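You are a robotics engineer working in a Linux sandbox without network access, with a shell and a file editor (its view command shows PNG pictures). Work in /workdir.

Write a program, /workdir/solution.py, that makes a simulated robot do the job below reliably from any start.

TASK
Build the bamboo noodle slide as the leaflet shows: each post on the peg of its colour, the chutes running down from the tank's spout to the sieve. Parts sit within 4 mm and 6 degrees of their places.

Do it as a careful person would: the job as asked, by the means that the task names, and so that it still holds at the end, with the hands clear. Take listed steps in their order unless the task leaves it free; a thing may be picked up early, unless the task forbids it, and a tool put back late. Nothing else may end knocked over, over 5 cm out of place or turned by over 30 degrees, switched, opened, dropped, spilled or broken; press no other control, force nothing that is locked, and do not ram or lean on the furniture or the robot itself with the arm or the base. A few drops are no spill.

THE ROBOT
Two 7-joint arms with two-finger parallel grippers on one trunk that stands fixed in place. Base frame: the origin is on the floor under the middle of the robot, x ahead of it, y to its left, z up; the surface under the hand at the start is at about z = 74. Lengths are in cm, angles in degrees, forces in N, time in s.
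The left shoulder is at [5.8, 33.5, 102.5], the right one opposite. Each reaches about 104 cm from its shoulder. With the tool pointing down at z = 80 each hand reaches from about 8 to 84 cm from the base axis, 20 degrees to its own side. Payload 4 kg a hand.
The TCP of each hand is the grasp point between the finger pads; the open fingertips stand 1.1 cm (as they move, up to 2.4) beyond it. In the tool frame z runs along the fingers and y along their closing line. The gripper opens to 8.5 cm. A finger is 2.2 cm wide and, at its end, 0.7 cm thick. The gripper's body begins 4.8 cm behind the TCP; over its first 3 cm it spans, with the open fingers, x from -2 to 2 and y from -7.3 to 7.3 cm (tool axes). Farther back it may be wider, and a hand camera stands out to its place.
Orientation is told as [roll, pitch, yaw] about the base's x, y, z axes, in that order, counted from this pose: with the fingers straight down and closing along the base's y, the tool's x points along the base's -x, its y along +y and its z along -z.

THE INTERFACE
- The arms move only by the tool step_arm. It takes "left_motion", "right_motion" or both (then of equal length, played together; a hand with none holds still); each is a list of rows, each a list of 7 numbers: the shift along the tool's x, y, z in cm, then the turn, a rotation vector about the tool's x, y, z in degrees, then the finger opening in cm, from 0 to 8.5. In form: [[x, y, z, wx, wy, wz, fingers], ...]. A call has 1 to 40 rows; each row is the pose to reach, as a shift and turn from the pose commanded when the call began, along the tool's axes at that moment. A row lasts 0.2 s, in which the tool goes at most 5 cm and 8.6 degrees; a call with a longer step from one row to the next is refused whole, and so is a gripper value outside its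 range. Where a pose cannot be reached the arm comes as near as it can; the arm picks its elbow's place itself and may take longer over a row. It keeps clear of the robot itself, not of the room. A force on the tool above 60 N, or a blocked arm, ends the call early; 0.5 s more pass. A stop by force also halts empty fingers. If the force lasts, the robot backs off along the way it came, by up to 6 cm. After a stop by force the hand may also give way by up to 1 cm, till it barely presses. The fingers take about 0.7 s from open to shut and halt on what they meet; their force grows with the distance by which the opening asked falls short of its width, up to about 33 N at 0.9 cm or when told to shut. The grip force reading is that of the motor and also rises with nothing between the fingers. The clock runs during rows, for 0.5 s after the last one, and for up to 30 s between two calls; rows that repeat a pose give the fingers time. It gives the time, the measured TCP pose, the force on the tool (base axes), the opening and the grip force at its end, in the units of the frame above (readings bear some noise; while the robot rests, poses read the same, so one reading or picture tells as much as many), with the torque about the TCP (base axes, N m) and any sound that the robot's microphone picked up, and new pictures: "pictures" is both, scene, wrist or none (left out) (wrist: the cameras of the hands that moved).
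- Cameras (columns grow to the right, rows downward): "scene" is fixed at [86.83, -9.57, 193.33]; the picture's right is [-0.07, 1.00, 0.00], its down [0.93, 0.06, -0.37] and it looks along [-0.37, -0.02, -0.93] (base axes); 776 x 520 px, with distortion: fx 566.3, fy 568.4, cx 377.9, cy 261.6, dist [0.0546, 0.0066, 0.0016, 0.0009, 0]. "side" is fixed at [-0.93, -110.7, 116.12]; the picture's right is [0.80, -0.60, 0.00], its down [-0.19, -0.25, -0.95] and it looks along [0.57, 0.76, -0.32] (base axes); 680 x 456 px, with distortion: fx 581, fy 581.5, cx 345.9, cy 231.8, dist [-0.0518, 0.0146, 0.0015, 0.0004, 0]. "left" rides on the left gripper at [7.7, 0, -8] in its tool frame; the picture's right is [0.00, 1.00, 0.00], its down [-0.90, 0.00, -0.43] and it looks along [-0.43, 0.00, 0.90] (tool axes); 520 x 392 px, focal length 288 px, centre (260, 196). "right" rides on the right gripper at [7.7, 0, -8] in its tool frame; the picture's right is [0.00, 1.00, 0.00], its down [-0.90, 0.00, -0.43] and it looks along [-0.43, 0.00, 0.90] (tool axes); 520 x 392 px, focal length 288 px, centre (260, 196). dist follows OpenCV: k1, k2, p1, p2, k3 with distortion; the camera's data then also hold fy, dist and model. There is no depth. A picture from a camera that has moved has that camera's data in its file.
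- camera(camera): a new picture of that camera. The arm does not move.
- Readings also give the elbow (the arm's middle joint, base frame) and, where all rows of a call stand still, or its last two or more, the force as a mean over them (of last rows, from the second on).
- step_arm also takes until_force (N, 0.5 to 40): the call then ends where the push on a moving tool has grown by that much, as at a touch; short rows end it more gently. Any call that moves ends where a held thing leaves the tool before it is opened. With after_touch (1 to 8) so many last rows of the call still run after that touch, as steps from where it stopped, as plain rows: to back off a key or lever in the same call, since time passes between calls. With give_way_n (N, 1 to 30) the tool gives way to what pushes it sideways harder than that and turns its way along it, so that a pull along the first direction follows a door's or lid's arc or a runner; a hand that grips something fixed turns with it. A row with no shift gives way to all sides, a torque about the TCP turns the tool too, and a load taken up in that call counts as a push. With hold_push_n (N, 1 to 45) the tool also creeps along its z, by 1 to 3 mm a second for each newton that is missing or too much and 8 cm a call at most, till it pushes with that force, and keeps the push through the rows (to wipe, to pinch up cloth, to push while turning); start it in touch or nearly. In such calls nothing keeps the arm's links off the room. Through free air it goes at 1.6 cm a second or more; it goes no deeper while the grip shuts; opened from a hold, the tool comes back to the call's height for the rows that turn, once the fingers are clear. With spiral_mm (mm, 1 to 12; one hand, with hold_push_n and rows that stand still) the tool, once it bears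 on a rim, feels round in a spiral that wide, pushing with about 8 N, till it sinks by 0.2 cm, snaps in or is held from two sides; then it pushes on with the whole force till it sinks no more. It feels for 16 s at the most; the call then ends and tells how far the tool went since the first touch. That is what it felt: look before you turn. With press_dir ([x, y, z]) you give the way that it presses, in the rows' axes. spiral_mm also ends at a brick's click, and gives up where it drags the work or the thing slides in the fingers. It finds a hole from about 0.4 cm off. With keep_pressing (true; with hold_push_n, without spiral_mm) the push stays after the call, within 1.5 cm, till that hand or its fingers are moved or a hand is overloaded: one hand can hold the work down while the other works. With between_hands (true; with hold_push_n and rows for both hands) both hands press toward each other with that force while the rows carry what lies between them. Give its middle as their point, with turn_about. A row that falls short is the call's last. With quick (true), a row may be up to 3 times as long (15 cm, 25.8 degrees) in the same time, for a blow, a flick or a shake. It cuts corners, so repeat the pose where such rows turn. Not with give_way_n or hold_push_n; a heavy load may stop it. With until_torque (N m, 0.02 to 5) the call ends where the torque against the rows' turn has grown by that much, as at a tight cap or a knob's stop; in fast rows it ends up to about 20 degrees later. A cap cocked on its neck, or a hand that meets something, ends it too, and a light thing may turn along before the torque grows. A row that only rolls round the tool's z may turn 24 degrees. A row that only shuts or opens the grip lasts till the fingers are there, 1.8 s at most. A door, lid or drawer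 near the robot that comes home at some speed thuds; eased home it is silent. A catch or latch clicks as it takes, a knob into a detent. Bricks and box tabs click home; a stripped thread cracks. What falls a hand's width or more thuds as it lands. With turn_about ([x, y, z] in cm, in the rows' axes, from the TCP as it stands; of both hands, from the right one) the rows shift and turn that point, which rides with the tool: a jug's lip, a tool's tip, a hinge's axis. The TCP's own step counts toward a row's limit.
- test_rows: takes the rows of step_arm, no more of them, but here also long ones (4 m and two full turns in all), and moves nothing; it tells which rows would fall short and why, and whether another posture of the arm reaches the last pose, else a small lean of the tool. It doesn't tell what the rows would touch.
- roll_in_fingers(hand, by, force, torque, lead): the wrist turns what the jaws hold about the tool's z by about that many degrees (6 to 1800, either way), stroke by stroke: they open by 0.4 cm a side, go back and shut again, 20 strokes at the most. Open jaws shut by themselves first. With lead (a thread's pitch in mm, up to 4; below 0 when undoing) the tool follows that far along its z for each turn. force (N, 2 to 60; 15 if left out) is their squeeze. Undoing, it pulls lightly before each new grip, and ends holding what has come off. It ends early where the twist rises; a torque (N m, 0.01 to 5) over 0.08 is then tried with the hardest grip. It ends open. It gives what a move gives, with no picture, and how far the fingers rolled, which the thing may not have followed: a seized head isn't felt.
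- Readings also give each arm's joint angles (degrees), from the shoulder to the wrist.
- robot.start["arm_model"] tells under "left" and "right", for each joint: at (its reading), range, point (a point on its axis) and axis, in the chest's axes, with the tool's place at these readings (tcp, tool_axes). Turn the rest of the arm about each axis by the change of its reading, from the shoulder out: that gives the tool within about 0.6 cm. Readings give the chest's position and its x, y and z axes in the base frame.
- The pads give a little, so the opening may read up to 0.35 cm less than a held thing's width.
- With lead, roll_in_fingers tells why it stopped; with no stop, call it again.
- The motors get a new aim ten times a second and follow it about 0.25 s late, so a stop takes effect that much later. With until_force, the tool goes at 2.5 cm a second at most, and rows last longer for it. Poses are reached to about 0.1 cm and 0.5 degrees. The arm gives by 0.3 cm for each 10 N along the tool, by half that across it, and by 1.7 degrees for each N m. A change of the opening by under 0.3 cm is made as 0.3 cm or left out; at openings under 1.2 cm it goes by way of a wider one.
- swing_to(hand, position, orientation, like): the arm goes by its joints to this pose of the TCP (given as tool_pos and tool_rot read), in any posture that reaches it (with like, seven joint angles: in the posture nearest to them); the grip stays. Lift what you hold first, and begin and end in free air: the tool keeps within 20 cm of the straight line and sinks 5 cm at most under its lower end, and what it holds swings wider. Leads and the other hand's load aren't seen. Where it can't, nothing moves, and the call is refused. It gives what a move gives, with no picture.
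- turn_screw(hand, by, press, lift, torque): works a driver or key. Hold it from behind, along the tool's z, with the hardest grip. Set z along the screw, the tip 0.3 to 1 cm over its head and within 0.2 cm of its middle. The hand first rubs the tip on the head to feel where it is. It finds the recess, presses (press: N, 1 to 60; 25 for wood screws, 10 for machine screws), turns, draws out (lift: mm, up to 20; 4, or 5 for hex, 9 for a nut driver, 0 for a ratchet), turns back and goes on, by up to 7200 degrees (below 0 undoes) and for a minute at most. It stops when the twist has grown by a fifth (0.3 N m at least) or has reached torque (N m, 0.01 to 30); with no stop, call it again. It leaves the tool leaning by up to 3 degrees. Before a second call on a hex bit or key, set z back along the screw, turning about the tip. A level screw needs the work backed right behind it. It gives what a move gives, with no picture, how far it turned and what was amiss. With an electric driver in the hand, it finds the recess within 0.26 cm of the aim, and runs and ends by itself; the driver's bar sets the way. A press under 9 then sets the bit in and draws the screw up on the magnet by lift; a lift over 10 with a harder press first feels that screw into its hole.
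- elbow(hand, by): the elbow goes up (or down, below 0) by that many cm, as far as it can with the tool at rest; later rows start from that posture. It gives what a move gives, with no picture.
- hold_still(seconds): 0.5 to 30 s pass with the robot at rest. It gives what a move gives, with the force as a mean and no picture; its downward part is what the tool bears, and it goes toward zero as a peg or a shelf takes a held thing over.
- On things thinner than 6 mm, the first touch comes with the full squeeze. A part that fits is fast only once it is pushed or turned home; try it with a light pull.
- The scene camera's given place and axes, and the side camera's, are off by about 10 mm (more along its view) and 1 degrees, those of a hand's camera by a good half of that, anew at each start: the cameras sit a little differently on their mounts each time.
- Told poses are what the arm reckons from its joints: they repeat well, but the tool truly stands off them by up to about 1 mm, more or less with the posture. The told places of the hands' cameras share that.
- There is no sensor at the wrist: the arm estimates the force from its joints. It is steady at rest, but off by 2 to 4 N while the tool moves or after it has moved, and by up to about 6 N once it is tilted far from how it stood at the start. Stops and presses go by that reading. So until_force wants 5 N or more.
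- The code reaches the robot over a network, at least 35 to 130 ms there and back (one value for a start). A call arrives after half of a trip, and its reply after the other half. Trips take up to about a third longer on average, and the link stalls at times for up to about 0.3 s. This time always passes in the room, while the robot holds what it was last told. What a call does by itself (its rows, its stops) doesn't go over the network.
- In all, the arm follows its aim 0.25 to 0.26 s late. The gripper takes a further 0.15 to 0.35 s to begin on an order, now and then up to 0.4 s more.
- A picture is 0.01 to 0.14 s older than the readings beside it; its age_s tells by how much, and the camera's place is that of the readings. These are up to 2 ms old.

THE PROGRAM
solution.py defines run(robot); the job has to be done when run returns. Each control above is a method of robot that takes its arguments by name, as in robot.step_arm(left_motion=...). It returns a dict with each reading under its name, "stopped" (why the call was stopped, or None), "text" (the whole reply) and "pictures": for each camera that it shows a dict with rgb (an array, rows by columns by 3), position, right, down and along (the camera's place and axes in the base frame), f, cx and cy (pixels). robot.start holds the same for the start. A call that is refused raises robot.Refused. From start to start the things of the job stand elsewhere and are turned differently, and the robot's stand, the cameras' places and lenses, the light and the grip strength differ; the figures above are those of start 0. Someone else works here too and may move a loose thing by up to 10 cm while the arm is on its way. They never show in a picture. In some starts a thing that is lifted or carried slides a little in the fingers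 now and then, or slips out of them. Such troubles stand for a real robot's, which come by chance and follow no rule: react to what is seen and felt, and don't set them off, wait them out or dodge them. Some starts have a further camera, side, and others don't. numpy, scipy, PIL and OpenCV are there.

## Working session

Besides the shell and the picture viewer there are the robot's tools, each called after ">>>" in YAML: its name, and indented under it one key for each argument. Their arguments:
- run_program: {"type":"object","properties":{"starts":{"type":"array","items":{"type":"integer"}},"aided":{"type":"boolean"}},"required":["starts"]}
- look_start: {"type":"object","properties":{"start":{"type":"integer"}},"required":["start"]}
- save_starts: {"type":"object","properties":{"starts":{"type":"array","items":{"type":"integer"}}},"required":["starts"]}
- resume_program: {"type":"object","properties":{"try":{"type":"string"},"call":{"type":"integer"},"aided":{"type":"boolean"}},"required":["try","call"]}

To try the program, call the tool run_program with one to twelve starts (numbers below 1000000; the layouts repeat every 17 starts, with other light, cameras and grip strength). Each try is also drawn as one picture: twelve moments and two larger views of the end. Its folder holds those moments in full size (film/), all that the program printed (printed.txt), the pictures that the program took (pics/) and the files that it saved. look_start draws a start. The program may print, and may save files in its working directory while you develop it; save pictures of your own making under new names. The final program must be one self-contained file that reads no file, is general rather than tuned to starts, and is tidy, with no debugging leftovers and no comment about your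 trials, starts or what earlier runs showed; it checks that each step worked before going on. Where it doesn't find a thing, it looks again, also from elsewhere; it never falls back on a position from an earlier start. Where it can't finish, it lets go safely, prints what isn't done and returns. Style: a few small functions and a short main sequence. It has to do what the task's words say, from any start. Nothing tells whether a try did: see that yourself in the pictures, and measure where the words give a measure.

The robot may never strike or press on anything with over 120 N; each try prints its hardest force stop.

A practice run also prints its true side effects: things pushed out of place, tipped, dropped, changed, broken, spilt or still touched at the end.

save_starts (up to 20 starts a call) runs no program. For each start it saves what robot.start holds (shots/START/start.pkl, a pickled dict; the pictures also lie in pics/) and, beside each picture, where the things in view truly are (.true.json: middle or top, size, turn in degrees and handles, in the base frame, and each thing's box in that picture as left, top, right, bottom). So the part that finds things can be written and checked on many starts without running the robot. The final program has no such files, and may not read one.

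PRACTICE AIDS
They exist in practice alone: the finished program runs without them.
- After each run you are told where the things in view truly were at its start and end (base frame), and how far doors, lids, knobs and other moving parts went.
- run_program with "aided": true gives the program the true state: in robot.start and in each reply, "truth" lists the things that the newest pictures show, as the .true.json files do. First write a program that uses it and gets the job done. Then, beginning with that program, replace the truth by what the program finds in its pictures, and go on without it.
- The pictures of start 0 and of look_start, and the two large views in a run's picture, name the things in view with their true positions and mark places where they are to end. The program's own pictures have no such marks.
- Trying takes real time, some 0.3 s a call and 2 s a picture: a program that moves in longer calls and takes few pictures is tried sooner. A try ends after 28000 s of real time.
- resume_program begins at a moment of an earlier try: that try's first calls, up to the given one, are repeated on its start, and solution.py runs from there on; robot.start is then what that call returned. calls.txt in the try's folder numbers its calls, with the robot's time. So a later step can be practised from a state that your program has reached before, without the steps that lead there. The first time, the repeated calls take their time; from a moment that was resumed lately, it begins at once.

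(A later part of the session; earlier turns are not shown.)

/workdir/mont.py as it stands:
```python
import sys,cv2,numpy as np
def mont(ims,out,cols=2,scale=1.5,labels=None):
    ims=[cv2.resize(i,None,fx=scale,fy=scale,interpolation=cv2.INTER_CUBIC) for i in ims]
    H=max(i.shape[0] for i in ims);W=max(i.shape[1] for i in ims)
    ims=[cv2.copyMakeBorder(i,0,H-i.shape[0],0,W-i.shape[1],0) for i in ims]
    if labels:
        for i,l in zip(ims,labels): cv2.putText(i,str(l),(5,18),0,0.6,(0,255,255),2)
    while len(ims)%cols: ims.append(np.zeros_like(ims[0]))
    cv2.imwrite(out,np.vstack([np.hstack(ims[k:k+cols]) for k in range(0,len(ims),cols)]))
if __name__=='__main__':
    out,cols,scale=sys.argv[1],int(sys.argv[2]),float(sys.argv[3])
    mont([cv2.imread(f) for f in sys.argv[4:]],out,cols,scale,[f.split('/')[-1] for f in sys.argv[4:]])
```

```bash
cd /workdir; cat src/g_*.py src/h_*.py
```

```text
# ---------------------------------------------------------------- moving about and looking

SURVEY = {"right": [(48, -5, -90), (62, -25, -90), (40, -42, -90), (55, -54, -90), (42, -74, 90), (62, -52, 90),
                    (44, -34, 90)],
          "left": [(62, 24, 90), (42, 12, 90), (55, -5, 90), (44, 4, -90), (60, 20, -90), (42, 36, -90)]}
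CAMERA = np.array([7.7, 0, -8])
CAMERA_SLANT = 25.6


def sits_at(thing, goal):
    """Whether a thing is within the task's tolerance of a pose."""
    off, shape = inv(goal) @ thing.T, thing.shape
    turned = min(angle((off @ spin)[:3, 2], UP) for spin in shape.spins) if shape.is_round else norm(turn_of(off))
    return norm(moved(off, shape.centre) - shape.centre) < 0.4 and turned < 6


class Bench:
    """The hands, and what is known to stand where; lost things keep the pose in which they were last seen."""

    def __init__(self, robot):
        self.hands = [Hand(robot, side) for side in SURVEY]
        self.base, self.area, self.random = None, WORK_AREA, np.random.default_rng(0)
        self.fixtures, self.loose, self.lost, self.built = [], [], [], {}

    def things(self, *without):
        everything = (self.base, *self.fixtures, *self.built.values(), *self.loose)
        return [thing for thing in everything if thing not in without]

    def room(self, *without):
        return Room(self.things(*without) + self.lost)

    def missing(self):
        held = [hand.load for hand in self.hands if hand.load]
        return list((Counter(KIT) - Counter(thing.shape for thing in self.things() + held)).elements())

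    def to_do(self):
        return [index for index in range(len(STEPS)) if index not in self.built]

    def add(self, thing):
        """Notes a thing as built if it sits in a free place of its kind, and else as loose."""
        for index in self.to_do():
            step = STEPS[index]
            if step.shape is thing.shape and all(k in self.built for k, _ in step.anchors):
                if sits_at(thing, self.goal(step)):
                    self.built[index] = thing
                    return
        self.loose.append(settled(thing, self.things()))

    def remove(self, thing):
        self.loose = [other for other in self.loose if other is not thing]
        self.built = {index: other for index, other in self.built.items() if other is not thing}

    def lose(self, thing):
        self.remove(thing)
        self.lost.append(thing)

    def goal(self, step):
        """Where a step's part belongs, given where the parts that carry it really stand."""
        goal = self.base.T @ step.T
        if not step.anchors:
            return goal
        meant = np.array([moved(self.base.T @ STEPS[k].T, point) for k, point in step.anchors])
        found = np.array([moved(self.built[k].T, point) for k, point in step.anchors])
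        yaw = heading(found[-1] - found[0]) - heading(meant[-1] - meant[0])
        return shift(*found.mean(0)[:2]) @ turn(z=yaw) @ shift(*-meant.mean(0)[:2]) @ goal


def viewpoint(place, yaw, off):
    """The tool pose that has the camera at a place, looking so many degrees off straight down."""
    return shift(*place) @ turn(z=yaw) @ turn(y=CAMERA_SLANT - off) @ FINGERS_DOWN @ shift(*-CAMERA)


def travel(bench, hand, goal, opening=WIDE_OPEN):
    """Goes to a pose, clear of everything known, and sets an empty hand's opening on the way."""
    opening = hand.opening if hand.load else opening
    legs = route(hand, goal, bench.room(), opening) if bench.base else high_route(hand, goal)
    up, *onward = (paced(leg, pace) for leg, pace in zip(legs, (3.5, 4.6, 3)))
    stop = hand.play(np.vstack([up, *onward]), [hand.opening] * len(up) + [opening] * sum(map(len, onward)))
    note("travel", hand.side, goal[:3, 3], stop, gap(hand.pose, goal), hand.read("joint angles"))  # DEV
    if stop or norm(hand.pose[:3, 3] - goal[:3, 3]) > 0.8:
        raise Trouble(f"the {hand.side} hand was stopped on its way")
    hand.raise_elbow()


def park(bench, hand):
    """Takes a hand out of the way, high at its own side."""
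    goal = poses_of([42, 62 * SIDES[hand.side], CRUISE, 0, 0, 180])
    if norm(hand.pose[:3, 3] - goal[:3, 3]) > 2:
        travel(bench, hand, goal)


def make_way(bench, hand):
    for other in bench.hands:
        if other is not hand:
            park(bench, other)


def sweep(bench, scatter=0):
    """Views of the whole table, from places scattered by so much."""
    views = []
    for hand in bench.hands:
        make_way(bench, hand)
        for x, y, yaw in SURVEY[hand.side]:
            aside = shift(*bench.random.uniform(-scatter, scatter, 2))
            travel(bench, hand, aside @ viewpoint((x, y, CRUISE + 9), yaw, 12))
            views.append(hand.look())
    return views


def vantage_points(hand, target, room, height):
    """The poses from which a hand's camera can look down on a point from a height above it."""
    poses = np.array([viewpoint(target + height * (UP - np.tan(np.radians(off)) * turn(z=yaw)[:3, 0]), yaw, off)
                      for off in (22, 38) for yaw in range(0, 360, 20)])
    poses = poses[slack(hand.side, poses) > 12]
    return [T for T in poses if min(room.gaps(hand.side, T, gripper_boxes(0, WIDE_OPEN))) > 2.5]


def look_around(bench, target, count, hands, height=29):
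    """Views of a point from sides far apart, by whichever of the hands has most choice."""
    def novelty(T):
        return min([angle(T[:3, 0], other[:3, 0]) for other in chosen], default=0) + 40 * bench.random.random()

    choices = {hand: vantage_points(hand, target, bench.room(), height) for hand in hands}
    hand, chosen, views = max(hands, key=lambda hand: len(choices[hand])), [], []
    for _ in choices[hand][:count]:
        chosen.append(max(choices[hand], key=novelty))
    make_way(bench, hand)
    for T in sorted(chosen, key=lambda T: abs(course_of(hand.side, T)[5] - hand.course[5])):
        travel(bench, hand, T)
        views.append(hand.look())
    return views


def shows(views, thing, others):
    """Whether enough of a thing's edges lie open to the views to judge it by."""
    return sum(len(outline(view, [thing], others).points) for view in views if view.faces(thing)) > 40


def recheck(bench, views, things):
    """Counts those of the things as lost that the views should show but don't."""
    for thing in list(things):
        others = bench.things(thing)
        if shows(views, thing, others):
            match = refit(thing, views, others, (0.2, 0.2, 0.15, 2, 2, 2))[1]
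            if match < GONE:
                note("gone", round(match, 2), desc(thing))  # DEV
                snap("gone", views[0], [thing], others)  # DEV
                bench.lose(thing)


def find_missing(bench, views, area, least):
    for shape in bench.missing():
        hints = [thing for thing in bench.lost if thing.shape is shape]
        score, thing = search(shape, views, bench.things(), area, hints)
        note("search", round(score, 2), desc(thing), truth_near(thing))  # DEV
        if score > least:
            bench.add(thing)


def survey(bench):
    """Finds the base, calibrates the cameras on it and finds everything else."""
    views = sweep(bench)
    for hand in bench.hands:
        hand.grey = grey_of([view.raw for view in views if view.hand is hand])
    bench.base = find_base(views)
    bench.fixtures = [find_leaflet(views, bench.base)]
    for hand in bench.hands[::-1]:
        views += look_around(bench, bench.base.centre, 2, [hand])
    bench.base = calibrate(bench.hands, views, bench.base)
    bench.fixtures = [find_leaflet(views, bench.base)]
    bench.area = Evidence(views, [bench.base], *WORK_AREA).table()
    bench.fixtures += find_trays(views, bench.things(), bench.area)
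    note("base", desc(bench.base), bench.area.ravel(), *map(desc, bench.fixtures))  # DEV
    find_missing(bench, views, bench.area, LEAST)


def look_for_missing(bench):
    """Looks for what is missing, first near where it was last seen and then all over the table."""
    if bench.lost:
        low, high = bench.area
        middle = np.clip(bench.lost[0].centre[:2], low + 3, high - 3)
        views = look_around(bench, np.r_[middle, TABLE_TOP + 2], 3, bench.hands)
        recheck(bench, views, [*bench.loose, *bench.built.values()])
        find_missing(bench, views, np.clip([middle - 20, middle + 20], low, high), SURE)
    if bench.missing():
        views = sweep(bench, scatter=4)
        recheck(bench, views, [*bench.loose, *bench.built.values()])
        find_missing(bench, views, bench.area, LEAST)
    bench.lost = []


# ---------------------------------------------------------------- handling

TOUCH, PRESS = 6, 12
SLIPS = [shift(z=down) @ turn(y=swivel) for down in (0, 1.2) for swivel in (0, -18, 18)]
HOPS = [(0, 0), (0, 0), *[(0.22, yaw) for yaw in (0, 180, 60, 240, 120, 300)]]


def pick(bench, plan):
    """Takes hold of a loose thing, after a last look at it, and lifts it."""
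    hand, thing, grip = plan.hand, plan.thing, plan.grip
    make_way(bench, hand)
    travel(bench, hand, plan.pick @ shift(z=-BACK), grip.opening)
    view, others = hand.look(), bench.things(thing)
    guesses = [thing.T @ other for other in (SAME, *thing.shape.lookalikes)]
    seen, match = track(thing, view, others, (0.2, 0.2, 0.05, 1, 1, 1.5), guesses, (0.7, 0.7, 0.2, 4, 4, 6))
    seen = settled(seen, others)
    snap("measure", view, [seen], others, round(match, 2), gap(thing.T, seen.T))  # DEV
    grasp, thing.T = seen.T @ inv(thing.T) @ plan.pick, seen.T
    if match < THERE:
        bench.lose(thing)
    recheck(bench, [view], bench.loose)
    if bench.lost or norm(grasp[:3, 3] - plan.pick[:3, 3]) > 0.8 or norm(turn_of(inv(grasp) @ plan.pick)) > 15:
        raise Trouble("things have moved")
    stop = hand.play(np.array([grasp @ shift(z=z) for z in np.linspace(-BACK, 0, 10)]), until_force=8)
    if not stop:
        hand.set_fingers(max(grip.width - 1.2, 0))
    note("grasp", stop, hand.read("gripper_width"), grip.width, hand.read("grip_force"), gap(hand.pose, grasp))  # DEV
    hand.grip = grip
    if stop or not hand.holds:
        let_go(hand)
        bench.lose(thing)
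        raise Trouble(f"the fingers missed the {thing.shape.name}")
    bench.remove(thing)
    hand.load = Thing(thing.shape, inv(hand.pose) @ thing.T)
    if hand.go(shift(z=LIFT) @ hand.pose, 1.5):
        raise Trouble(f"the {thing.shape.name} did not lift")


def let_go(hand):
    """Opens the fingers a little and draws them back."""
    hand.set_fingers(hand.grip.opening)
    hand.load = None
    hand.go(hand.pose @ shift(z=-BACK), 1.2)


def measure_load(bench, hand, view):
    """Corrects how the load lies in the fingers, in which it may have slid or swivelled."""
    guesses = [hand.pose @ slip @ hand.load.T for slip in SLIPS]
    thing, match = track(hand.carried, view, bench.things(), (0.1, 0.15, 0.08, 0.3, 1.2, 0.6),
                         guesses, (0.6, 0.15, 0.6, 0.5, 8, 0.8), hand.pose)
    snap("load", view, [thing], bench.things(), round(match, 2), gap(SAME, inv(hand.pose) @ thing.T @ inv(hand.load.T)), hand.read("gripper_width"))  # DEV
    if match < GONE or not hand.holds:
        raise Trouble(f"the {thing.shape.name} is not in the fingers as it should be")
    hand.load.T = inv(hand.pose) @ thing.T


def measure_site(bench, step, view):
    """Corrects the base with all that is built on it, and then each part that is to carry the step's part."""
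    site, load = [bench.base, *bench.built.values()], view.hand.carried
    axes = shift(*bench.goal(step)[:3, 3])
    change, match = fit(site, [view], bench.things(*site) + [load], (0.2, 0.2, 0.04, 0.003, 0.003, 0.2), axes)
    snap("site", view, [Thing(t.shape, change @ t.T) for t in site], bench.things(*site) + [load], round(match, 2), gap(axes, change @ axes))  # DEV
    if match < THERE:
        raise Trouble("the base is not where it was")
    for thing in site:
        thing.T = change @ thing.T
    for thing in [bench.built[k] for k in dict(step.anchors)]:
        others = bench.things(thing) + [load]
        fitted, match = refit(thing, [view], others, (0.1, 0.1, 0.02, 0.05, 0.05, 1), thing.T)
        snap("support", view, [fitted], others, round(match, 2), gap(thing.T, fitted.T))  # DEV
        if match > THERE:
            thing.T = fitted.T
        elif match < GONE and shows([view], thing, others):
            bench.lose(thing)
            raise Trouble(f"the {thing.shape.name} is not where it was")


def placement(bench, hand, goal):
    """The tool pose that has the load at a goal, with little turning from where the tool is."""
    poses = goal @ hand.load.shape.spins @ inv(hand.load.T)
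    turning = np.array([abs(course_of(hand.side, T)[5] - hand.course[5]) for T in poses]) / 300
    pose = bench.room().cheapest(hand.side, poses, strain(hand.side, poses) + turning, hand.grip)[1]
    if pose is None:
        raise Trouble(f"the {hand.load.shape.name} cannot be placed in this grip")
    return pose


def peek(bench, hand, step, above):
    """A pose at or beside the one given, from which the load doesn't hide the parts that are to carry it."""
    def shown(T):
        eye, ahead = moved(T, CAMERA), moved(inv(T), marks) - CAMERA
        blockers = [Thing(hand.load.shape, T @ hand.load.T), Thing(gripper_of(hand.grip.width), T)]
        inside = np.abs(np.degrees(np.arctan2(-ahead[:, 0], ahead[:, 2])) - CAMERA_SLANT) < 32
        return np.mean(inside & (cast(blockers, eye, unit(marks - eye))[0] > norm(marks - eye, axis=1)))

    if not step.anchors:
        return above
    marks = np.array([moved(bench.built[k].T, point) + (x, y, 0.3)
                      for k, point in step.anchors for x in (-1.2, 1.2) for y in (-1.2, 1.2)])
    room, boxes = bench.room(), gripper_boxes(hand.grip.width, hand.grip.width)
    poses = [shift(*turn(z=yaw)[:3, 0] * far) @ above for far in (2.5, 4.5, 6.5, 8) for yaw in range(0, 360, 30)]
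    poses = [T for T in poses if slack(hand.side, T) > 6 and min(room.gaps(hand.side, T, boxes, hand.load)) > 1.3]
    return max([above, *poses], key=lambda T: shown(T) - 0.02 * norm(T[:3, 3] - above[:3, 3]))


def lower_home(hand, place):
    """Lowers the load till it bears, and presses if it catches; tells whether it went all the way."""
    def short():
        return hand.pose[2, 3] - place[2, 3]

    stop = hand.go(shift(z=-0.5) @ place, 0.4, until_force=TOUCH)
    note("touch", bool(stop), round(short(), 2), hand.read("contact_force"), gap(place, hand.pose))  # DEV
    if short() > 0.15:
        hand.play([hand.pose] * 4, hold_push_n=PRESS, press_dir=(-UP @ hand.pose[:3, :3]).tolist())
        note("press", round(short(), 2), hand.read("contact_force"), gap(place, hand.pose))  # DEV
    return short() < 0.3 and hand.holds


def slide_home(bench, hand, place, way, step):
    """Slides the load sideways into a part that would lean rather than resist; tells whether it went in."""
    carrier = bench.built[step.anchors[0][0]]
    for short in (step.depth / 2, -0.2):
        hand.go(shift(*-way * short) @ place, 0.3, until_force=TOUCH)
        guesses = [shift(*way * lean) @ carrier.T for lean in (0.5, 1)]
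        view = hand.look()
        pushed, match = track(carrier, view, bench.things(carrier) + [hand.carried], (0.15, 0.15, 0.03, 0.5, 0.5, 1),
                              guesses, (0.3, 0.3, 0.05, 2, 2, 2))
        gave = (pushed.centre - carrier.centre + place[:3, 3] - hand.pose[:3, 3]) @ way - short
        snap("slide", view, [pushed, hand.carried], bench.things(carrier), round(match, 2), round(gave, 2), hand.read("contact_force"), gap(place, hand.pose))  # DEV
        if gave > 0.45:
            return False
    return hand.holds


def insert(bench, hand, step, hop):
    """Measures the load and its place and tries once to bring it home, off the aim by a hop (length and heading)."""
    way = bench.base.T[:3, :3] @ step.way
    upright, hover = abs(way[2]) > 0.5, shift(*-way * (step.depth + 0.8))
    travel(bench, hand, peek(bench, hand, step, shift(z=1.5) @ hover @ placement(bench, hand, bench.goal(step))))
    view = hand.look()
    measure_load(bench, hand, view)
    measure_site(bench, step, view)
    aside = hop[0] * turn(*way * hop[1])[:3, :3] @ bench.base.T[:3, 1]
    place = shift(*aside) @ hand.pose_for(bench.goal(step))
    if hand.go(shift(z=0.7) @ hover @ place) or (not upright and hand.go(hover @ place)):
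        raise Trouble(f"the {step.shape.name} was stopped on its way")
    if lower_home(hand, place) if upright else slide_home(bench, hand, place, way, step):
        return True
    note("MISS", hop)  # DEV
    hand.go(hover @ place, 1.0)
    return False


def mount(bench, hand, index):
    """Puts the load in its place, lets go and checks that it sits there."""
    step = STEPS[index]
    if not any(insert(bench, hand, step, hop) for hop in HOPS):
        raise Trouble(f"the {step.shape.name} does not go home")
    thing = Thing(step.shape, hand.pose_for(bench.goal(step)) @ hand.load.T)
    let_go(hand)
    view = hand.look()
    seen, match = track(thing, view, bench.things(), (0.12, 0.12, 0.05, 0.1, 0.1, 1), [thing.T], (0.5, 0.5, 0.5, 4, 4, 3))
    snap("placed", view, [seen], bench.things(), round(match, 2), gap(thing.T, seen.T))  # DEV
    if match > THERE:
        bench.add(seen)
    else:
        bench.lose(thing)
    if index not in bench.built:
        raise Trouble(f"the {step.shape.name} did not stay in its place")


def set_down(bench, hand, spot):
    """Stands the load on a free spot."""
    travel(bench, hand, shift(z=2.5) @ placement(bench, hand, spot))
    measure_load(bench, hand, hand.look())
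    place = hand.pose_for(spot)
    if hand.go(shift(z=1) @ place):
        raise Trouble(f"the {hand.load.shape.name} was stopped on its way")
    hand.go(shift(z=-0.8) @ place, 0.4, until_force=TOUCH)
    bench.add(hand.carried)
    let_go(hand)


def put_away(bench, hand):
    """Sets the load down on the first free spot that its grip allows, upright or lying."""
    shape, room = hand.load.shape, bench.room()
    for rest in shape.rests:
        for spot in free_spots(shape, rest, room, bench.area)[:200]:
            poses = spot @ shape.spins @ inv(hand.load.T)
            if room.cheapest(hand.side, poses, strain(hand.side, poses), hand.grip, 12)[1] is not None:
                return set_down(bench, hand, spot)
    raise Trouble(f"there is no room to set the {shape.name} down")


# ---------------------------------------------------------------- the job

ATTEMPTS = 8


def plan_detour(bench, thing, goal, whim):
    """A move to a free spot from which the thing can go on to its goal, if it has one."""
    room, best = bench.room(thing), (NO_PLAN, None)
    for spot in free_spots(thing.shape, thing.shape.rests[0], bench.room(), bench.area)[:120:5]:
        first = plan_move(bench.hands, thing, spot, room, whim, firm=False, bound=best[0].cost)
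        if first.hand and goal is not None:
            onward = plan_move(bench.hands, Thing(thing.shape, spot), goal, room, whim, bound=best[0].cost - first.cost)
            first = first._replace(cost=first.cost + onward.cost)
        if first.cost < best[0].cost:
            best = first._replace(cost=first.cost - 1), spot
    return best


def next_move(bench, step, whim):
    """What to move next for a step, and the spot to set it down on if it can't go straight to its place."""
    goal, things = bench.goal(step), [thing for thing in bench.loose if thing.shape is step.shape]
    if not things:
        raise Trouble(f"no {step.shape.name} is to be seen")
    plan = min((plan_move(bench.hands, thing, goal, bench.room(thing), whim) for thing in things),
               key=lambda plan: plan.cost)
    if plan.hand:
        return plan, None
    plan, spot = min((plan_detour(bench, thing, goal, whim) for thing in things), key=lambda pair: pair[0].cost)
    if plan.hand:
        return plan, spot
    places = [thing.centre for thing in things] + [goal[:3, 3]]
    neighbours = sorted((thing for thing in bench.loose if thing not in things),
                        key=lambda thing: cKDTree(thing.skin).query(places)[0].min())
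    for thing in neighbours[:3]:
        plan, spot = plan_detour(bench, thing, None, whim)
        if plan.hand:
            return plan, spot
    raise Trouble(f"the {step.shape.name} cannot be reached")


def empty_hands(bench):
    """Sets down what is still held after some trouble; a load that is gone counts as lost below the hand."""
    for hand in bench.hands:
        if hand.load and hand.holds:
            put_away(bench, hand)
        elif hand.load:
            bench.lose(Thing(hand.load.shape, shift(*hand.carried.centre[:2], TABLE_TOP) @ hand.load.shape.rests[0]))
            hand.load = None


def advance(bench, attempt):
    """Makes one move toward the first step of the leaflet that isn't done; later attempts vary the grip."""
    empty_hands(bench)
    if bench.lost or STEPS[bench.to_do()[0]].shape in bench.missing():
        look_for_missing(bench)
    for index in bench.to_do()[:1]:
        plan, spot = next_move(bench, STEPS[index], lambda count: bench.random.uniform(0, attempt, count))
        note("plan", index, plan.hand.side, round(plan.cost, 1), desc(plan.thing), course_of(plan.hand.side, plan.pick), course_of(plan.hand.side, plan.place), spot is not None)  # DEV
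        pick(bench, plan)
        if spot is None:
            mount(bench, plan.hand, index)
        else:
            set_down(bench, plan.hand, spot)


def inspect(bench):
    """Looks at the finished slide from all round; parts that are not in their places are no longer built."""
    views = look_around(bench, bench.base.centre + 8 * UP, 4, bench.hands, height=32)
    recheck(bench, views, bench.built.values())


def build(bench, refused):
    """Works through the leaflet, and tries each step again when something goes wrong."""
    attempts = Counter()
    while bench.to_do():
        index = bench.to_do()[0]
        if attempts[index] == ATTEMPTS:
            raise Trouble(f"the {STEPS[index].shape.name} could not be put in its place")
        checkpoint(bench, index)  # DEV
        try:
            advance(bench, attempts[index])
            if not bench.to_do():
                inspect(bench)
        except (Trouble, refused) as trouble:
            note("TROUBLE", index, trouble)  # DEV
            print(f"Trying again: {trouble}.")
        attempts[index] += 1


def withdraw(bench, refused):
    """Sets down whatever is held and takes both hands away."""
    for action in (empty_hands, *(partial(park, hand=hand) for hand in bench.hands)):
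        try:
            action(bench)
        except (Trouble, refused) as trouble:
            print(f"While withdrawing: {trouble}.")


def run(robot):
    bench = Bench(robot)
    try:
        survey(bench)
        build(bench, robot.Refused)
    except (Trouble, robot.Refused) as trouble:
        print(f"Stopped: {trouble}.")
    withdraw(bench, robot.Refused)
    left = ", ".join(STEPS[index].shape.name for index in bench.to_do())
    print(f"Not in place: {left}." if left else "The slide is built.")
```

View /workdir/start0/pics/000_scene.png

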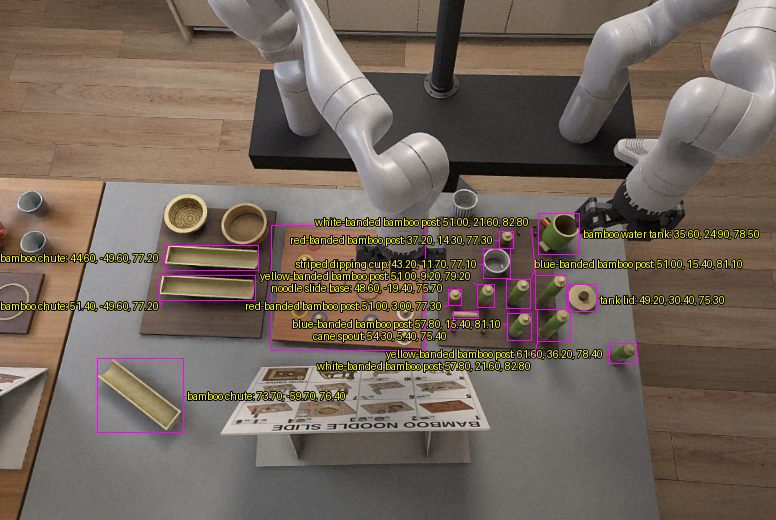

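```bash
cd /workdir; for r in 011_start0 012_start1 012_start3 012_start5 012_start6; do echo == $r; awk '/STEP 17/{f=1} f' runs/$r/log.txt | grep -v travel | head -22 | cut -c1-260; done; cat shots/0/pics/*scene.true.json 2>/dev/null | head -c 1500; ls shots/0 shots/0/pics
```

```text
== 011_start0
[273 576s] STEP 17
[273 576s] plan 17 right 0.1 spout [54.3   5.41 75.35] yaw 179.5 tilt 90.0 [ 54.32   6.61  77.44   0.     0.19 269.52] [ 56.87 -14.26  96.2    0.15  -0.16  89.13] False
[276 588s] measure #83 0.65 [ 0.03  0.03  0.    0.    0.   -0.52] spout [54.34  5.44 75.35] yaw 179.0 tilt 90.0 true [54.3, 5.4, 75.4] -91.0 18
[278 592s] grasp None 1.18 1.16 32.6 [ 1.5 -0.1  1.4] [-0.05 -0.07 -0.01 -0.3  -0.   -0.4 ]
[281 602s] load #84 0.69 [ 0.    0.03  0.25 -0.98 -0.04  0.42] spout [ 63.67 -11.24  95.81] yaw -81.6 tilt 90.9 true [63.6, -11.2, 95.6] 89.0 21
[281 602s] site #85 0.47 [ 0.12  0.06  0.04 -0.04  0.18 -0.12] base [ 48.59 -19.34  75.79] yaw -91.1 tilt 0.1 true [48.6, -19.4, 75.7] -91.0 0
[281 602s] support #86 0.58 [-0.02  0.01 -0.    0.   -0.01  0.52] tank [57.09 -8.1  94.69] yaw -90.5 tilt 0.1 true [57.0, -8.1, 94.6] -91.0 0
[284 607s] touch False -0.52 [ 1.7 -2.9  0.2] [-0.02  0.52  0.06  0.11  0.34 -0.  ]
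[285 608s] press None -1.25 [ 1.2 -4.5  2.3] [ 0.02  1.25  0.12  0.11  0.34 -0.  ]
[288 611s] measure #87 0.67 [-0.05  0.05  0.01  0.01  0.   -0.47] spout [ 57.   -12.93  94.17] yaw 99.7 tilt 89.9 true [56.9, -12.9, 93.9] 89.0 22
[289 616s] cpu 52.665577923
== 012_start1
[323 664s] STEP 17
[323 664s] plan 17 right 0.0 spout [26.65 16.66 74.57] yaw 24.0 tilt 90.0 [ 26.16  17.75  76.66   0.01  -0.03 294.02] [ 58.11 -20.44  95.99  -0.02  -0.01  88.49] False
[326 674s] measure #125 0.78 [ 0.01  0.06  0.    0.   -0.   -0.5 ] spout [26.66 16.72 74.57] yaw 23.5 tilt 90.0 true [26.7, 16.7, 74.6] 113.0 54
[328 678s] grasp None 1.15 1.2 43.5 [-0.06  0.03  0.05 -0.26 -0.15  0.02]
[332 690s] load #126 0.64 [-0.13  0.04 -0.05 -0.   -0.19 -0.18] 1.15 spout [ 64.83 -17.39  95.37] yaw -112.9 tilt 89.9 true [64.9, -17.5, 95.5] -91.0 55
[332 690s] site #127 0.52 [-0.05  0.06  0.04  0.   -0.   -0.02] base [ 49.63 -25.52  75.62] yaw -92.0 tilt 0.0 true [49.7, -25.5, 75.7] -92.0 0
[332 690s] support #128 0.47 [-0.02 -0.01 -0.    0.   -0.01  0.61] tank [ 58.21 -14.42  94.55] yaw -90.9 tilt 0.1 true [58.3, -14.5, 94.6] -92.0 0
[336 695s] slide #129 0.0 0.02 [-1.  -0.5  0.9] [ 0.05 -0.77  0.01 -0.28  0.06 -0.18] tank [ 58.21 -14.42  94.55] yaw -90.9 tilt 0.1 true [58.4, -13.9, 94.7] -92.0 0
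[338 697s] slide #130 0.0 0.11 [ 0.2 -2.9  3.7] [ 0.02  0.09  0.14 -0.18 -0.04  0.22] tank [ 58.21 -14.42  94.55] yaw -90.9 tilt 0.1 true [58.4, -13.1, 94.7] -93.0 1
[341 700s] placed #131 0.32 [ 0.9  -0.27  0.2  -0.25  0.01 -2.41] spout [ 59.03 -19.47  94.13] yaw -90.0 tilt 89.7 
[341 700s] TROUBLE 17 the spout did not stay in its place
[341 700s] plan 17 right 0.3 spout [ 59.03 -19.47  94.13] yaw -3.3 tilt 90.0 [ 58.96 -20.67  96.22  -0.    -0.02  86.67] [ 58.11 -20.4   96.03  -0.02  -0.01  89.08] False
[343 702s] measure #132 0.29 [ 0.05 -0.01  0.01  0.    0.    0.46] spout [ 59.08 -19.49  94.14] yaw -2.9 tilt 90.0 
[345 706s] grasp None 0.0 1.2 32.1 [ 0.03 -0.07  0.02 -0.21 -0.2  -0.07]
[347 709s] TROUBLE 17 the fingers missed the spout
[353 724s] search 0.15 spout [ 67.91 -38.42  76.25] yaw 98.3 tilt 90.4 
[381 774s] search 0.28 spout [ 59.15 -19.63  94.15] yaw 87.4 tilt 95.7 
[381 774s] plan 17 right 1.2 spout [ 59.15 -19.63  94.15] yaw 87.4 tilt 95.7 [ 59.11 -21.56  95.99  20.7   -0.59  88.71] [ 58.1  -20.94  95.96  14.97  -0.25  89.08] False
[384 786s] measure #133 0.24 [-0.05 -0.27 -0.02  0.04 -0.02  0.45] spout [ 59.11 -19.89  94.13] yaw 87.7 tilt 95.7 
[384 786s] TROUBLE 17 things have moved
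[390 800s] search 0.19 spout [ 67.77 -35.84  76.4 ] yaw 85.2 tilt 93.4 
[417 848s] search 0.5 spout [ 59.17 -20.65  94.  ] yaw 89.7 tilt 95.1 
== 012_start3
[262 582s] STEP 17
[262 582s] plan 17 right 0.0 spout [44.19 14.52 75.37] yaw 123.2 tilt 90.0 [ 45.19  15.17  77.46   0.11   0.07 213.15] [ 57.25 -18.17  95.85   0.01  -0.01  89.11] False
[264 587s] measure #80 0.66 [-0.02 -0.11  0.    0.    0.   -0.01] spout [44.16 14.41 75.37] yaw 123.1 tilt 90.0 true [44.2, 14.5, 75.4] 33.0 18
[266 591s] grasp None 1.17 1.2 25.5 [ 0.06 -0.02 -0.14  0.14  0.21  0.04]
[269 599s] load #81 0.61 [-0.08 -0.06 -0.03  0.01 -0.29 -0.02] 1.17 spout [ 50.46 -15.15  95.19] yaw 29.1 tilt 90.2 true [50.5, -15.2, 95.2] -91.0 19
[269 599s] site #82 0.42 [ 0.03  0.13  0.05 -0.   -0.   -0.09] base [ 49.16 -23.47  75.49] yaw -89.9 tilt 0.0 true [49.2, -23.6, 75.7] -90.0 0
[269 599s] support #83 0.52 [ 0.06  0.05  0.   -0.    0.   -0.61] tank [ 57.43 -12.01  94.5 ] yaw -91.6 tilt 0.1 true [57.4, -12.2, 94.6] -91.0 0
[273 605s] slide #84 0.0 0.03 [ 0.2 -0.7 -1.2] [ 0.06 -0.78 -0.01  0.09  0.08  0.15] tank [ 57.43 -12.01  94.5 ] yaw -91.6 tilt 0.1 true [57.4, -11.3, 94.7] -90.0 3
[275 606s] slide #85 0.0 0.26 [-0.6 -3.8 -0.1] [ 0.05 -0.06  0.08 -0.11 -0.02 -0.55] tank [ 57.43 -12.01  94.5 ] yaw -91.6 tilt 0.1 true [57.4, -10.5, 94.7] -90.0 5
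[278 610s] placed #86 0.26 [ 1.07 -0.24  0.21 -1.76  0.02  1.42] spout [ 58.37 -17.03  94.02] yaw -89.4 tilt 88.2 
[278 610s] TROUBLE 17 the spout did not stay in its place
[278 610s] plan 17 right 0.2 spout [ 58.37 -17.03  94.02] yaw -0.2 tilt 90.0 [ 58.37 -18.23  96.11  -0.    -0.02  89.82] [ 57.26 -17.99  95.9    0.01  -0.01  88.4 ] False
[280 611s] measure #87 0.29 [ 0.12 -0.21 -0.01  0.   -0.    0.38] spout [ 58.49 -17.24  94.01] yaw 0.2 tilt 90.0 
[282 615s] grasp None 0.0 1.2 20.2 [-0.03  0.02  0.04  0.   -0.23  0.  ]
[284 618s] TROUBLE 17 the fingers missed the spout
[291 635s] search 0.15 spout [ 59.03 -18.07  92.7 ] yaw 88.8 tilt 94.2 true [57.4, -18.7, 90.7] -88.0 60
[318 684s] search 0.29 spout [ 58.17 -16.67  94.14] yaw -93.4 tilt 87.2 
[318 684s] plan 17 right 0.9 spout [ 58.17 -16.67  94.14] yaw -93.4 tilt 87.2 [ 58.12 -18.32  96.24  12.23  -0.32  88.14] [ 57.25 -18.53  95.83  15.    -0.43  88.41] False
[321 696s] measure #88 0.2 [0.27 0.01 0.   0.02 0.02 0.73] spout [ 58.44 -16.66  94.15] yaw -93.0 tilt 87.3 
[321 696s] TROUBLE 17 things have moved
[327 711s] search 0.04 spout [ 58.92 -17.38  93.81] yaw 87.6 tilt 98.9 
[354 762s] search 0.26 spout [ 58.37 -17.03  94.02] yaw 106.1 tilt 90.7 
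== 012_start5
[321 700s] STEP 17
[321 700s] plan 17 left 3.9 spout [54.43 17.69 75.37] yaw 178.6 tilt 90.0 [ 54.46  18.89  77.46   0.     0.07 268.57] [ 55.33 -19.53  95.66  -1.99 -29.92  86.21] False
[324 711s] measure #116 0.77 [-0.03  0.04 -0.   -0.   -0.   -0.23] spout [54.4  17.73 75.37] yaw 178.3 tilt 90.0 true [54.5, 17.7, 75.4] -91.0 18
[326 715s] grasp None 1.19 1.2 28.2 [-0.02  0.06 -0.07  0.19 -0.23 -0.26]
[329 725s] load #117 0.5 [ 0.05 -0.11 -0.    0.02 -0.58 -0.09] 1.19 spout [ 49.27 -16.66  95.36] yaw -3.0 tilt 89.7 true [49.1, -16.6, 95.3] 86.0 48
[329 725s] site #118 0.49 [ 0.29  0.12 -0.02  0.   -0.   -0.29] base [ 48.01 -24.23  75.52] yaw -94.2 tilt 0.0 true [47.9, -24.3, 75.7] -94.0 0
[329 725s] support #119 0.46 [ 0.16  0.05  0.01 -0.    0.   -0.04] tank [ 57.25 -13.46  94.49] yaw -94.1 tilt 0.0 true [56.9, -13.5, 94.6] -94.0 0
[333 730s] slide #120 0.34 1.27 [-2.  -0.1 -1.6] [-0.08 -0.77  0.04  0.18 -0.41  0.17] tank [ 57.27 -12.2   94.5 ] yaw -94.1 tilt 1.1 true [57.0, -12.6, 94.7] -94.0 3
[333 730s] MISS (0, 0)
[336 735s] load #121 0.52 [-0.01 -0.02 -0.01  0.   -0.16 -0.11] 1.19 spout [ 49.77 -16.56  95.43] yaw -3.6 tilt 89.9 true [49.6, -16.5, 95.4] 86.0 47
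[336 735s] site #122 0.49 [ 0.01  0.03 -0.    0.   -0.   -0.  ] base [ 48.02 -24.2   75.52] yaw -94.2 tilt 0.0 true [47.9, -24.3, 75.7] -94.0 0
[336 735s] support #123 0.46 [ 0.03  0.    0.01 -0.    0.   -0.39] tank [ 57.28 -13.42  94.49] yaw -94.5 tilt 0.0 true [56.9, -13.5, 94.6] -94.0 0
[340 740s] slide #124 0.0 -0.03 [ 0.2 -0.7 -1.3] [ 0.01 -0.72  0.    0.    0.1  -0.06] tank [ 57.28 -13.42  94.49] yaw -94.5 tilt 0.0 true [57.0, -12.5, 94.7] -94.0 3
[342 742s] slide #125 0.0 0.24 [ 1.  -2.9  0.8] [-0.1  -0.03  0.12  0.18 -0.22  0.25] tank [ 57.28 -13.42  94.49] yaw -94.5 tilt 0.0 true [57.0, -11.7, 94.7] -94.0 6
[345 745s] placed #126 0.23 [-0.27  0.02  0.06  1.37 -0.1  -2.09] spout [ 56.64 -18.16  93.9 ] yaw -4.2 tilt 88.6 
[345 745s] TROUBLE 17 the spout did not stay in its place
[353 773s] search 0.03 spout [ 70.53 -11.84  76.09] yaw 97.9 tilt 92.3 
[380 822s] gone 0.07 lid [ 57.17 -12.6   99.15] yaw 175.8 tilt 0.0
[380 822s] gone #127 lid [ 57.17 -12.6   99.15] yaw 175.8 tilt 0.0 
[380 822s] search 0.1 lid [ 68.1  -41.63  76.86] yaw -180.0 tilt 1.6 
[380 822s] search 0.42 spout [ 56.12 -19.38  94.25] yaw -5.4 tilt 92.2 
[380 822s] TROUBLE 17 no lid is to be seen
== 012_start6
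[369 843s] STEP 17
[369 843s] plan 17 left 1.9 spout [63.6  23.49 74.57] yaw 103.8 tilt 90.0 [ 64.77  23.77  76.97   0.08   0.02 193.76] [ 53.24 -18.75  96.06  -1.14 -29.98  87.91] False
[371 849s] measure #117 0.67 [-0.08  0.11  0.    0.    0.   -0.41] spout [63.52 23.6  74.57] yaw 103.4 tilt 90.0 true [63.5, 23.6, 74.6] 13.0 171
[373 853s] grasp None 0.0 1.2 18.2 [-0.21  0.04 -0.56  0.04  0.63  0.26]
[375 857s] TROUBLE 17 the fingers missed the spout
[381 876s] search 0.58 spout [63.45 24.09 74.54] yaw -179.6 tilt 89.2 true [63.4, 24.2, 74.6] 13.0 126
[381 876s] plan 17 left 1.9 spout [63.45 24.09 74.57] yaw 103.0 tilt 90.0 [ 64.62  24.35  76.97   0.18   0.04 193.  ] [ 53.24 -18.75  96.06  -1.14 -29.98  87.91] False
[383 884s] measure #118 0.7 [-0.02  0.09 -0.   -0.   -0.    0.01] spout [63.43 24.18 74.57] yaw 103.0 tilt 90.0 true [63.4, 24.2, 74.6] 13.0 126
[385 889s] grasp None 0.0 1.2 22.6 [-0.2   0.01 -0.57  0.23  0.26  0.01]
[387 892s] TROUBLE 17 the fingers missed the spout
[394 910s] search 0.61 spout [63.71 23.01 74.49] yaw -160.3 tilt 89.8 true [63.7, 23.1, 74.6] 13.0 126
[394 910s] plan 17 left 2.4 spout [63.71 23.01 74.57] yaw -76.6 tilt 90.0 [ 64.87  23.28  76.97  -0.02  -0.   193.35] [ 53.24 -18.75  96.06  -1.14 -29.98  87.91] False
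[396 918s] measure #119 0.71 [-0.    0.06 -0.    0.    0.   -0.26] spout [63.7  23.07 74.57] yaw -76.9 tilt 90.0 true [63.7, 23.1, 74.6] 13.0 126
[398 922s] grasp None 0.0 1.2 20.2 [-0.21  0.07 -0.55  0.13  0.24 -0.2 ]
[400 926s] TROUBLE 17 the fingers missed the spout
[406 941s] search 0.56 spout [63.83 22.32 74.56] yaw -170.6 tilt 90.6 true [63.8, 22.4, 74.6] 13.0 81
[406 941s] plan 17 left 3.8 spout [63.83 22.32 74.57] yaw 104.4 tilt 90.0 [ 64.99  22.62  76.97   0.05   0.01 194.41] [ 53.24 -18.75  96.06  -1.14 -29.98  87.91] False
[408 948s] measure #120 0.66 [-0.02  0.05  0.    0.    0.   -0.94] spout [63.81 22.37 74.57] yaw 103.5 tilt 90.0 true [63.8, 22.4, 74.6] 13.0 81
[410 952s] grasp None 0.0 1.2 21.9 [ 0.01  0.04 -0.01 -0.16  0.06 -0.12]
[412 955s] TROUBLE 17 the fingers missed the spout
[418 968s] search 0.61 spout [64.44 19.71 74.47] yaw -170.4 tilt 91.6 true [64.4, 19.8, 74.6] 14.0 162
[418 968s] plan 17 left 2.4 spout [64.44 19.71 74.57] yaw 104.7 tilt 90.0 [ 65.6   20.01  76.66   0.14   0.04 194.69] [ 53.39 -18.76  95.79  -1.14 -29.98  87.91] False
{"time_s": 0.0, "things": [{"name": "noodle slide base", "centre": [48.6, -19.4, 75.7], "size": [31.6, 26.4, 3.4], "yaw": -91.0, "tilt": 0, "foot_top_z": [74.0, 77.4], "box": [271, 225, 425, 350]}, {"name": "red-banded bamboo post", "centre": [51.0, 3.0, 77.3], "size": [2.4, 2.4, 5.0], "yaw": -90.0, "tilt": 0, "foot_top_z": [74.8, 79.8], "box": [448, 289, 461, 305]}, {"name": "red-banded bamboo post", "centre": [37.2, 14.3, 77.3], "size": [2.4, 2.4, 5.0], "yaw": -138.0, "tilt": 0, "foot_top_z": [74.8, 79.8], "box": [499, 231, 513, 248]}, {"name": "yellow-banded bamboo post", "centre": [51.0, 9.2, 79.2], "size": [2.4, 2.4, 8.8], "yaw": -90.0, "tilt": 0, "foot_top_z": [74.8, 83.6], "box": [477, 284, 494, 307]}, {"name":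 "yellow-banded bamboo post", "centre": [61.6, 36.2, 78.4], "size": [2.4, 2.4, 8.8], "yaw": -4.0, "tilt": 0, "foot_top_z": [74.0, 82.8], "box": [609, 343, 636, 363]}, {"name": "blue-banded bamboo post", "centre": [51.0, 15.4, 81.1], "size": [2.4, 2.4, 12.6], "yaw": -90.0, "tilt": 0, "foot_top_z": [74.8, 87.4], "box": [506, 279, 530, 308]}, {"name": "blue-banded bamboo post", "centre": [57.8, 15.4, 81.1], "size": [2.4, 2.4, 12.6], "yaw": -90.0, "tilt": 0, "foot_top_z": [74.8, 87.4], "box": [507, 313, 531, 340]}, {"name": "white-banded bamboo post", "centre": [51.0, 21.6, 82.8], "size": [2.4, 2.4, 16.0], "yaw": -90.0, "tilt": 0, "foot_top_z": [74.8, 90.8], "box": [535, 275, 566, 309]}, {"name": "white-banded bamboo post", "centre": [57.8, 21.6, 82.8], "size": [2.4,shots/0:
pics
start.pkl

shots/0/pics:
000_left.json
000_left.png
000_left.true.json
000_right.json
000_right.png
000_right.true.json
000_scene.json
000_scene.png
000_scene.true.json
000_side.json
000_side.png
000_side.true.json
```

```bash
cd /workdir; ls v pics | head -60; cat dev/sv.py; cat dev/z.py; cat dev/off.py
```

```text
pics:

v:
a.png
b.png
c.png
d.png
l0.png
l1.png
l2.png
m0.png
m1.png
m2.png
m3.png
m4.png
r0.png
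r8.png
s10.png
s2.png
s_base.png
s_chute.png
s_cup.png
s_lid.png
s_post.png
s_spout.png
s_tank.png
truth.txt
"""python dev/sv.py RUN n1 n2 ... : overlay snaps"""
import sys
exec(open('dev/off.py').read())
class H_:
    def __init__(s,d): s.mount=d['mount'];s.grey=d['grey'];s.side=d['side'];s.pose=d['pose'];s.w=d['width']
    def read(s,n): return s.w
def snaps(run):
    S=pickle.load(open(glob.glob(f'runs/{run}*/snaps.pkl')[0],'rb'));png=None
    for d in S:
        if d['png'] is not None: png=d['png']
        d['png']=png
    return {d['n']:d for d in S}
def view_of(d):
    T=d['told'];raw=cv2.imdecode(d['png'],1)
    return View(H_(d),dict(right=T[:3,0],down=T[:3,1],along=T[:3,2],position=T[:3,3],rgb=raw,f=288.3,cx=260,cy=196))
def things_of(l): return [Thing(SH[n],T) for n,T in l]
if __name__=='__main__':
    S=snaps(sys.argv[1]);ims=[]
    for n in map(int,sys.argv[2:]):
        d=S[n];v=view_of(d)
        im=draw(v,things_of(d['things']),Z=1.5 if len(sys.argv)>4 else 2,others=things_of(d['others']))
        cv2.putText(im,f"{n} {d['name']}",(5,22),0,0.7,(0,255,255),2);ims.append(im)
    while len(ims)%2 and len(ims)>1: ims.append(ims[0]*0)
    cv2.imwrite('v/a.png',np.vstack([np.hstack(ims[i:i+2]) for i in range(0,len(ims),2)]))
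"""zoomed crops: python dev/z.py RUN R x,y,z(own point or 'c') n1 n2 ..."""
import sys
argv=sys.argv[:];sys.argv=sys.argv[:1]
src=open('dev/sv.py').read().split("if __name__")[0];exec(src)
S=snaps(argv[1]);R=float(argv[2]);ims=[]
for n in map(int,argv[4:]):
    d=S[n];v=view_of(d);th=things_of(d['things']);ot=things_of(d['others'])
    t=th[0]
    p=t.centre if argv[3]=='c' else moved(t.T,(0,0,t.shape.skin[:,2].max()-1)) if argv[3]=='top' else moved(t.T,eval(argv[3]))
    size=390;u,dp=v.project(p);r=R*v.focal/dp;k=size/2/r
    M=np.array([[-k,0,size/2+k*u[0]],[0,-k,size/2+k*u[1]]])
    raw=(255*(v.raw[:,:,::-1]/255)**0.7).astype('u1')
    im=cv2.warpAffine(raw,M,(size,size),flags=cv2.INTER_CUBIC)
    for q in v.project(outline(v,th,ot).points)[0]: cv2.circle(im,tuple((M@np.r_[q,1]).round().astype(int)),1,(255,0,255),-1)
    cv2.putText(im,f"{n}",(5,22),0,0.7,(0,255,255),2);ims.append(im)
while len(ims)%4: ims.append(ims[0]*0)
cv2.imwrite('v/a.png',np.vstack([np.hstack(ims[i:i+4]) for i in range(0,len(ims),4)]))
import pickle,glob,sys,time,os
for f in sorted(glob.glob('src/[a-h]_*.py')): exec(compile(open(f).read(),f,'exec'))
from mont import mont
np.set_printoptions(precision=2,suppress=True,linewidth=170)
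class FakeRobot:
    def __init__(s,st): s.start=st
def load(s):
    L=pickle.load(open(glob.glob(f'runs/00[78]_start{s}/exp.pkl')[0],'rb'))
    H={sd:Hand(FakeRobot(L[0][2]),sd) for sd in SIDES};V=[];truth={}
    for sd,c,o,t in L:
        H[sd].reading=o;V.append(View(H[sd],c))
    for h in H.values(): h.grey=grey_of([v.raw for v in V if v.hand is h])
    return H,V
NAMES={'noodle slide base':BASE,'bamboo chute':CHUTE,'bamboo water tank':TANK,'cane spout':SPOUT,'tank lid':LID,'striped dipping cup':CUP,**{f'{n}-banded bamboo post':POSTS[b] for n,b in(('red',RED),('yellow',YELLOW),('blue',BLUE),('white',WHITE))}}
def truth_of(s):
    import json
    T={}
    for f in glob.glob(f'shots/{s}/pics/*.true.json'):
        for t in json.load(open(f))['things']: T[(t['name'],*t['centre'])]=t
    return list(T.values())
def draw(v,things,Z=2,others=(),base=None):
    im=cv2.resize(v.raw[:,:,::-1] if base is None else base,None,fx=Z,fy=Z,interpolation=cv2.INTER_CUBIC)
    for t in things:
        if v.faces(t):
            l=outline(v,[t],[o for o in [*things,*others] if o is not t])
            for u in v.project(l.points)[0]: cv2.circle(im,tuple(((u+.5)*Z-.5).round().astype(int)),1 if Z>1.5 else 0,(255,0,255),-1)
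    return im[::-1,::-1].copy()
PAL=np.array([(255,0,255),(0,200,0),(150,230,255),(60,140,190),(0,100,255),(0,40,140),(50,60,90),(0,0,255),(0,255,255),(255,0,0),(255,255,255),(130,130,130),(0,0,0)],'u1')
def paints(v): return PAL[v.odds[:13].argmax(0)][::-1,::-1].copy()
def loadcal(s):
    H,V=load(s);bT,m=pickle.load(open(f'dev/cal{s}.pkl','rb'))
    for k in H:H[k].mount=m[k]
    return H,V,Thing(BASE,bT)
def desc(t):
    z=t.T[:3,2];return f'{t.shape.name:12s} {t.centre.round(1)} yaw {heading(t.T[:3,0]):.0f} tilt {angle(z,UP):.0f}'
SH={x.name:x for x in [BASE,LEAFLET,*KIT,*TRAYS]}
def found(s): return [Thing(SH[n],T) for n,T in pickle.load(open(f'dev/found{s}.pkl','rb'))]
def crop(v,th,others,size=300,R=None,show=True,paint=False):
    u,d=v.project(th.centre);r=(R or th.shape.radius*1.15)*v.focal/d;k=size/2/r
    M=np.array([[-k,0,size/2+k*u[0]],[0,-k,size/2+k*u[1]]])
    im=cv2.warpAffine(PAL[v.odds[:13].argmax(0)] if paint else v.raw[:,:,::-1],M,(size,size),flags=cv2.INTER_NEAREST if paint else cv2.INTER_CUBIC)
    if show:
        for p in v.project(outline(v,[th],others).points)[0]: cv2.circle(im,tuple((M@np.r_[p,1]).round().astype(int)),1,(255,0,255),-1)
    return im
def bestviews(V,th,others,n):
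    return sorted([v for v in V if v.faces(th) and v.inside(v.project(th.centre)[0],25)],key=lambda v:-len(outline(v,[th],others).points))[:n]
```

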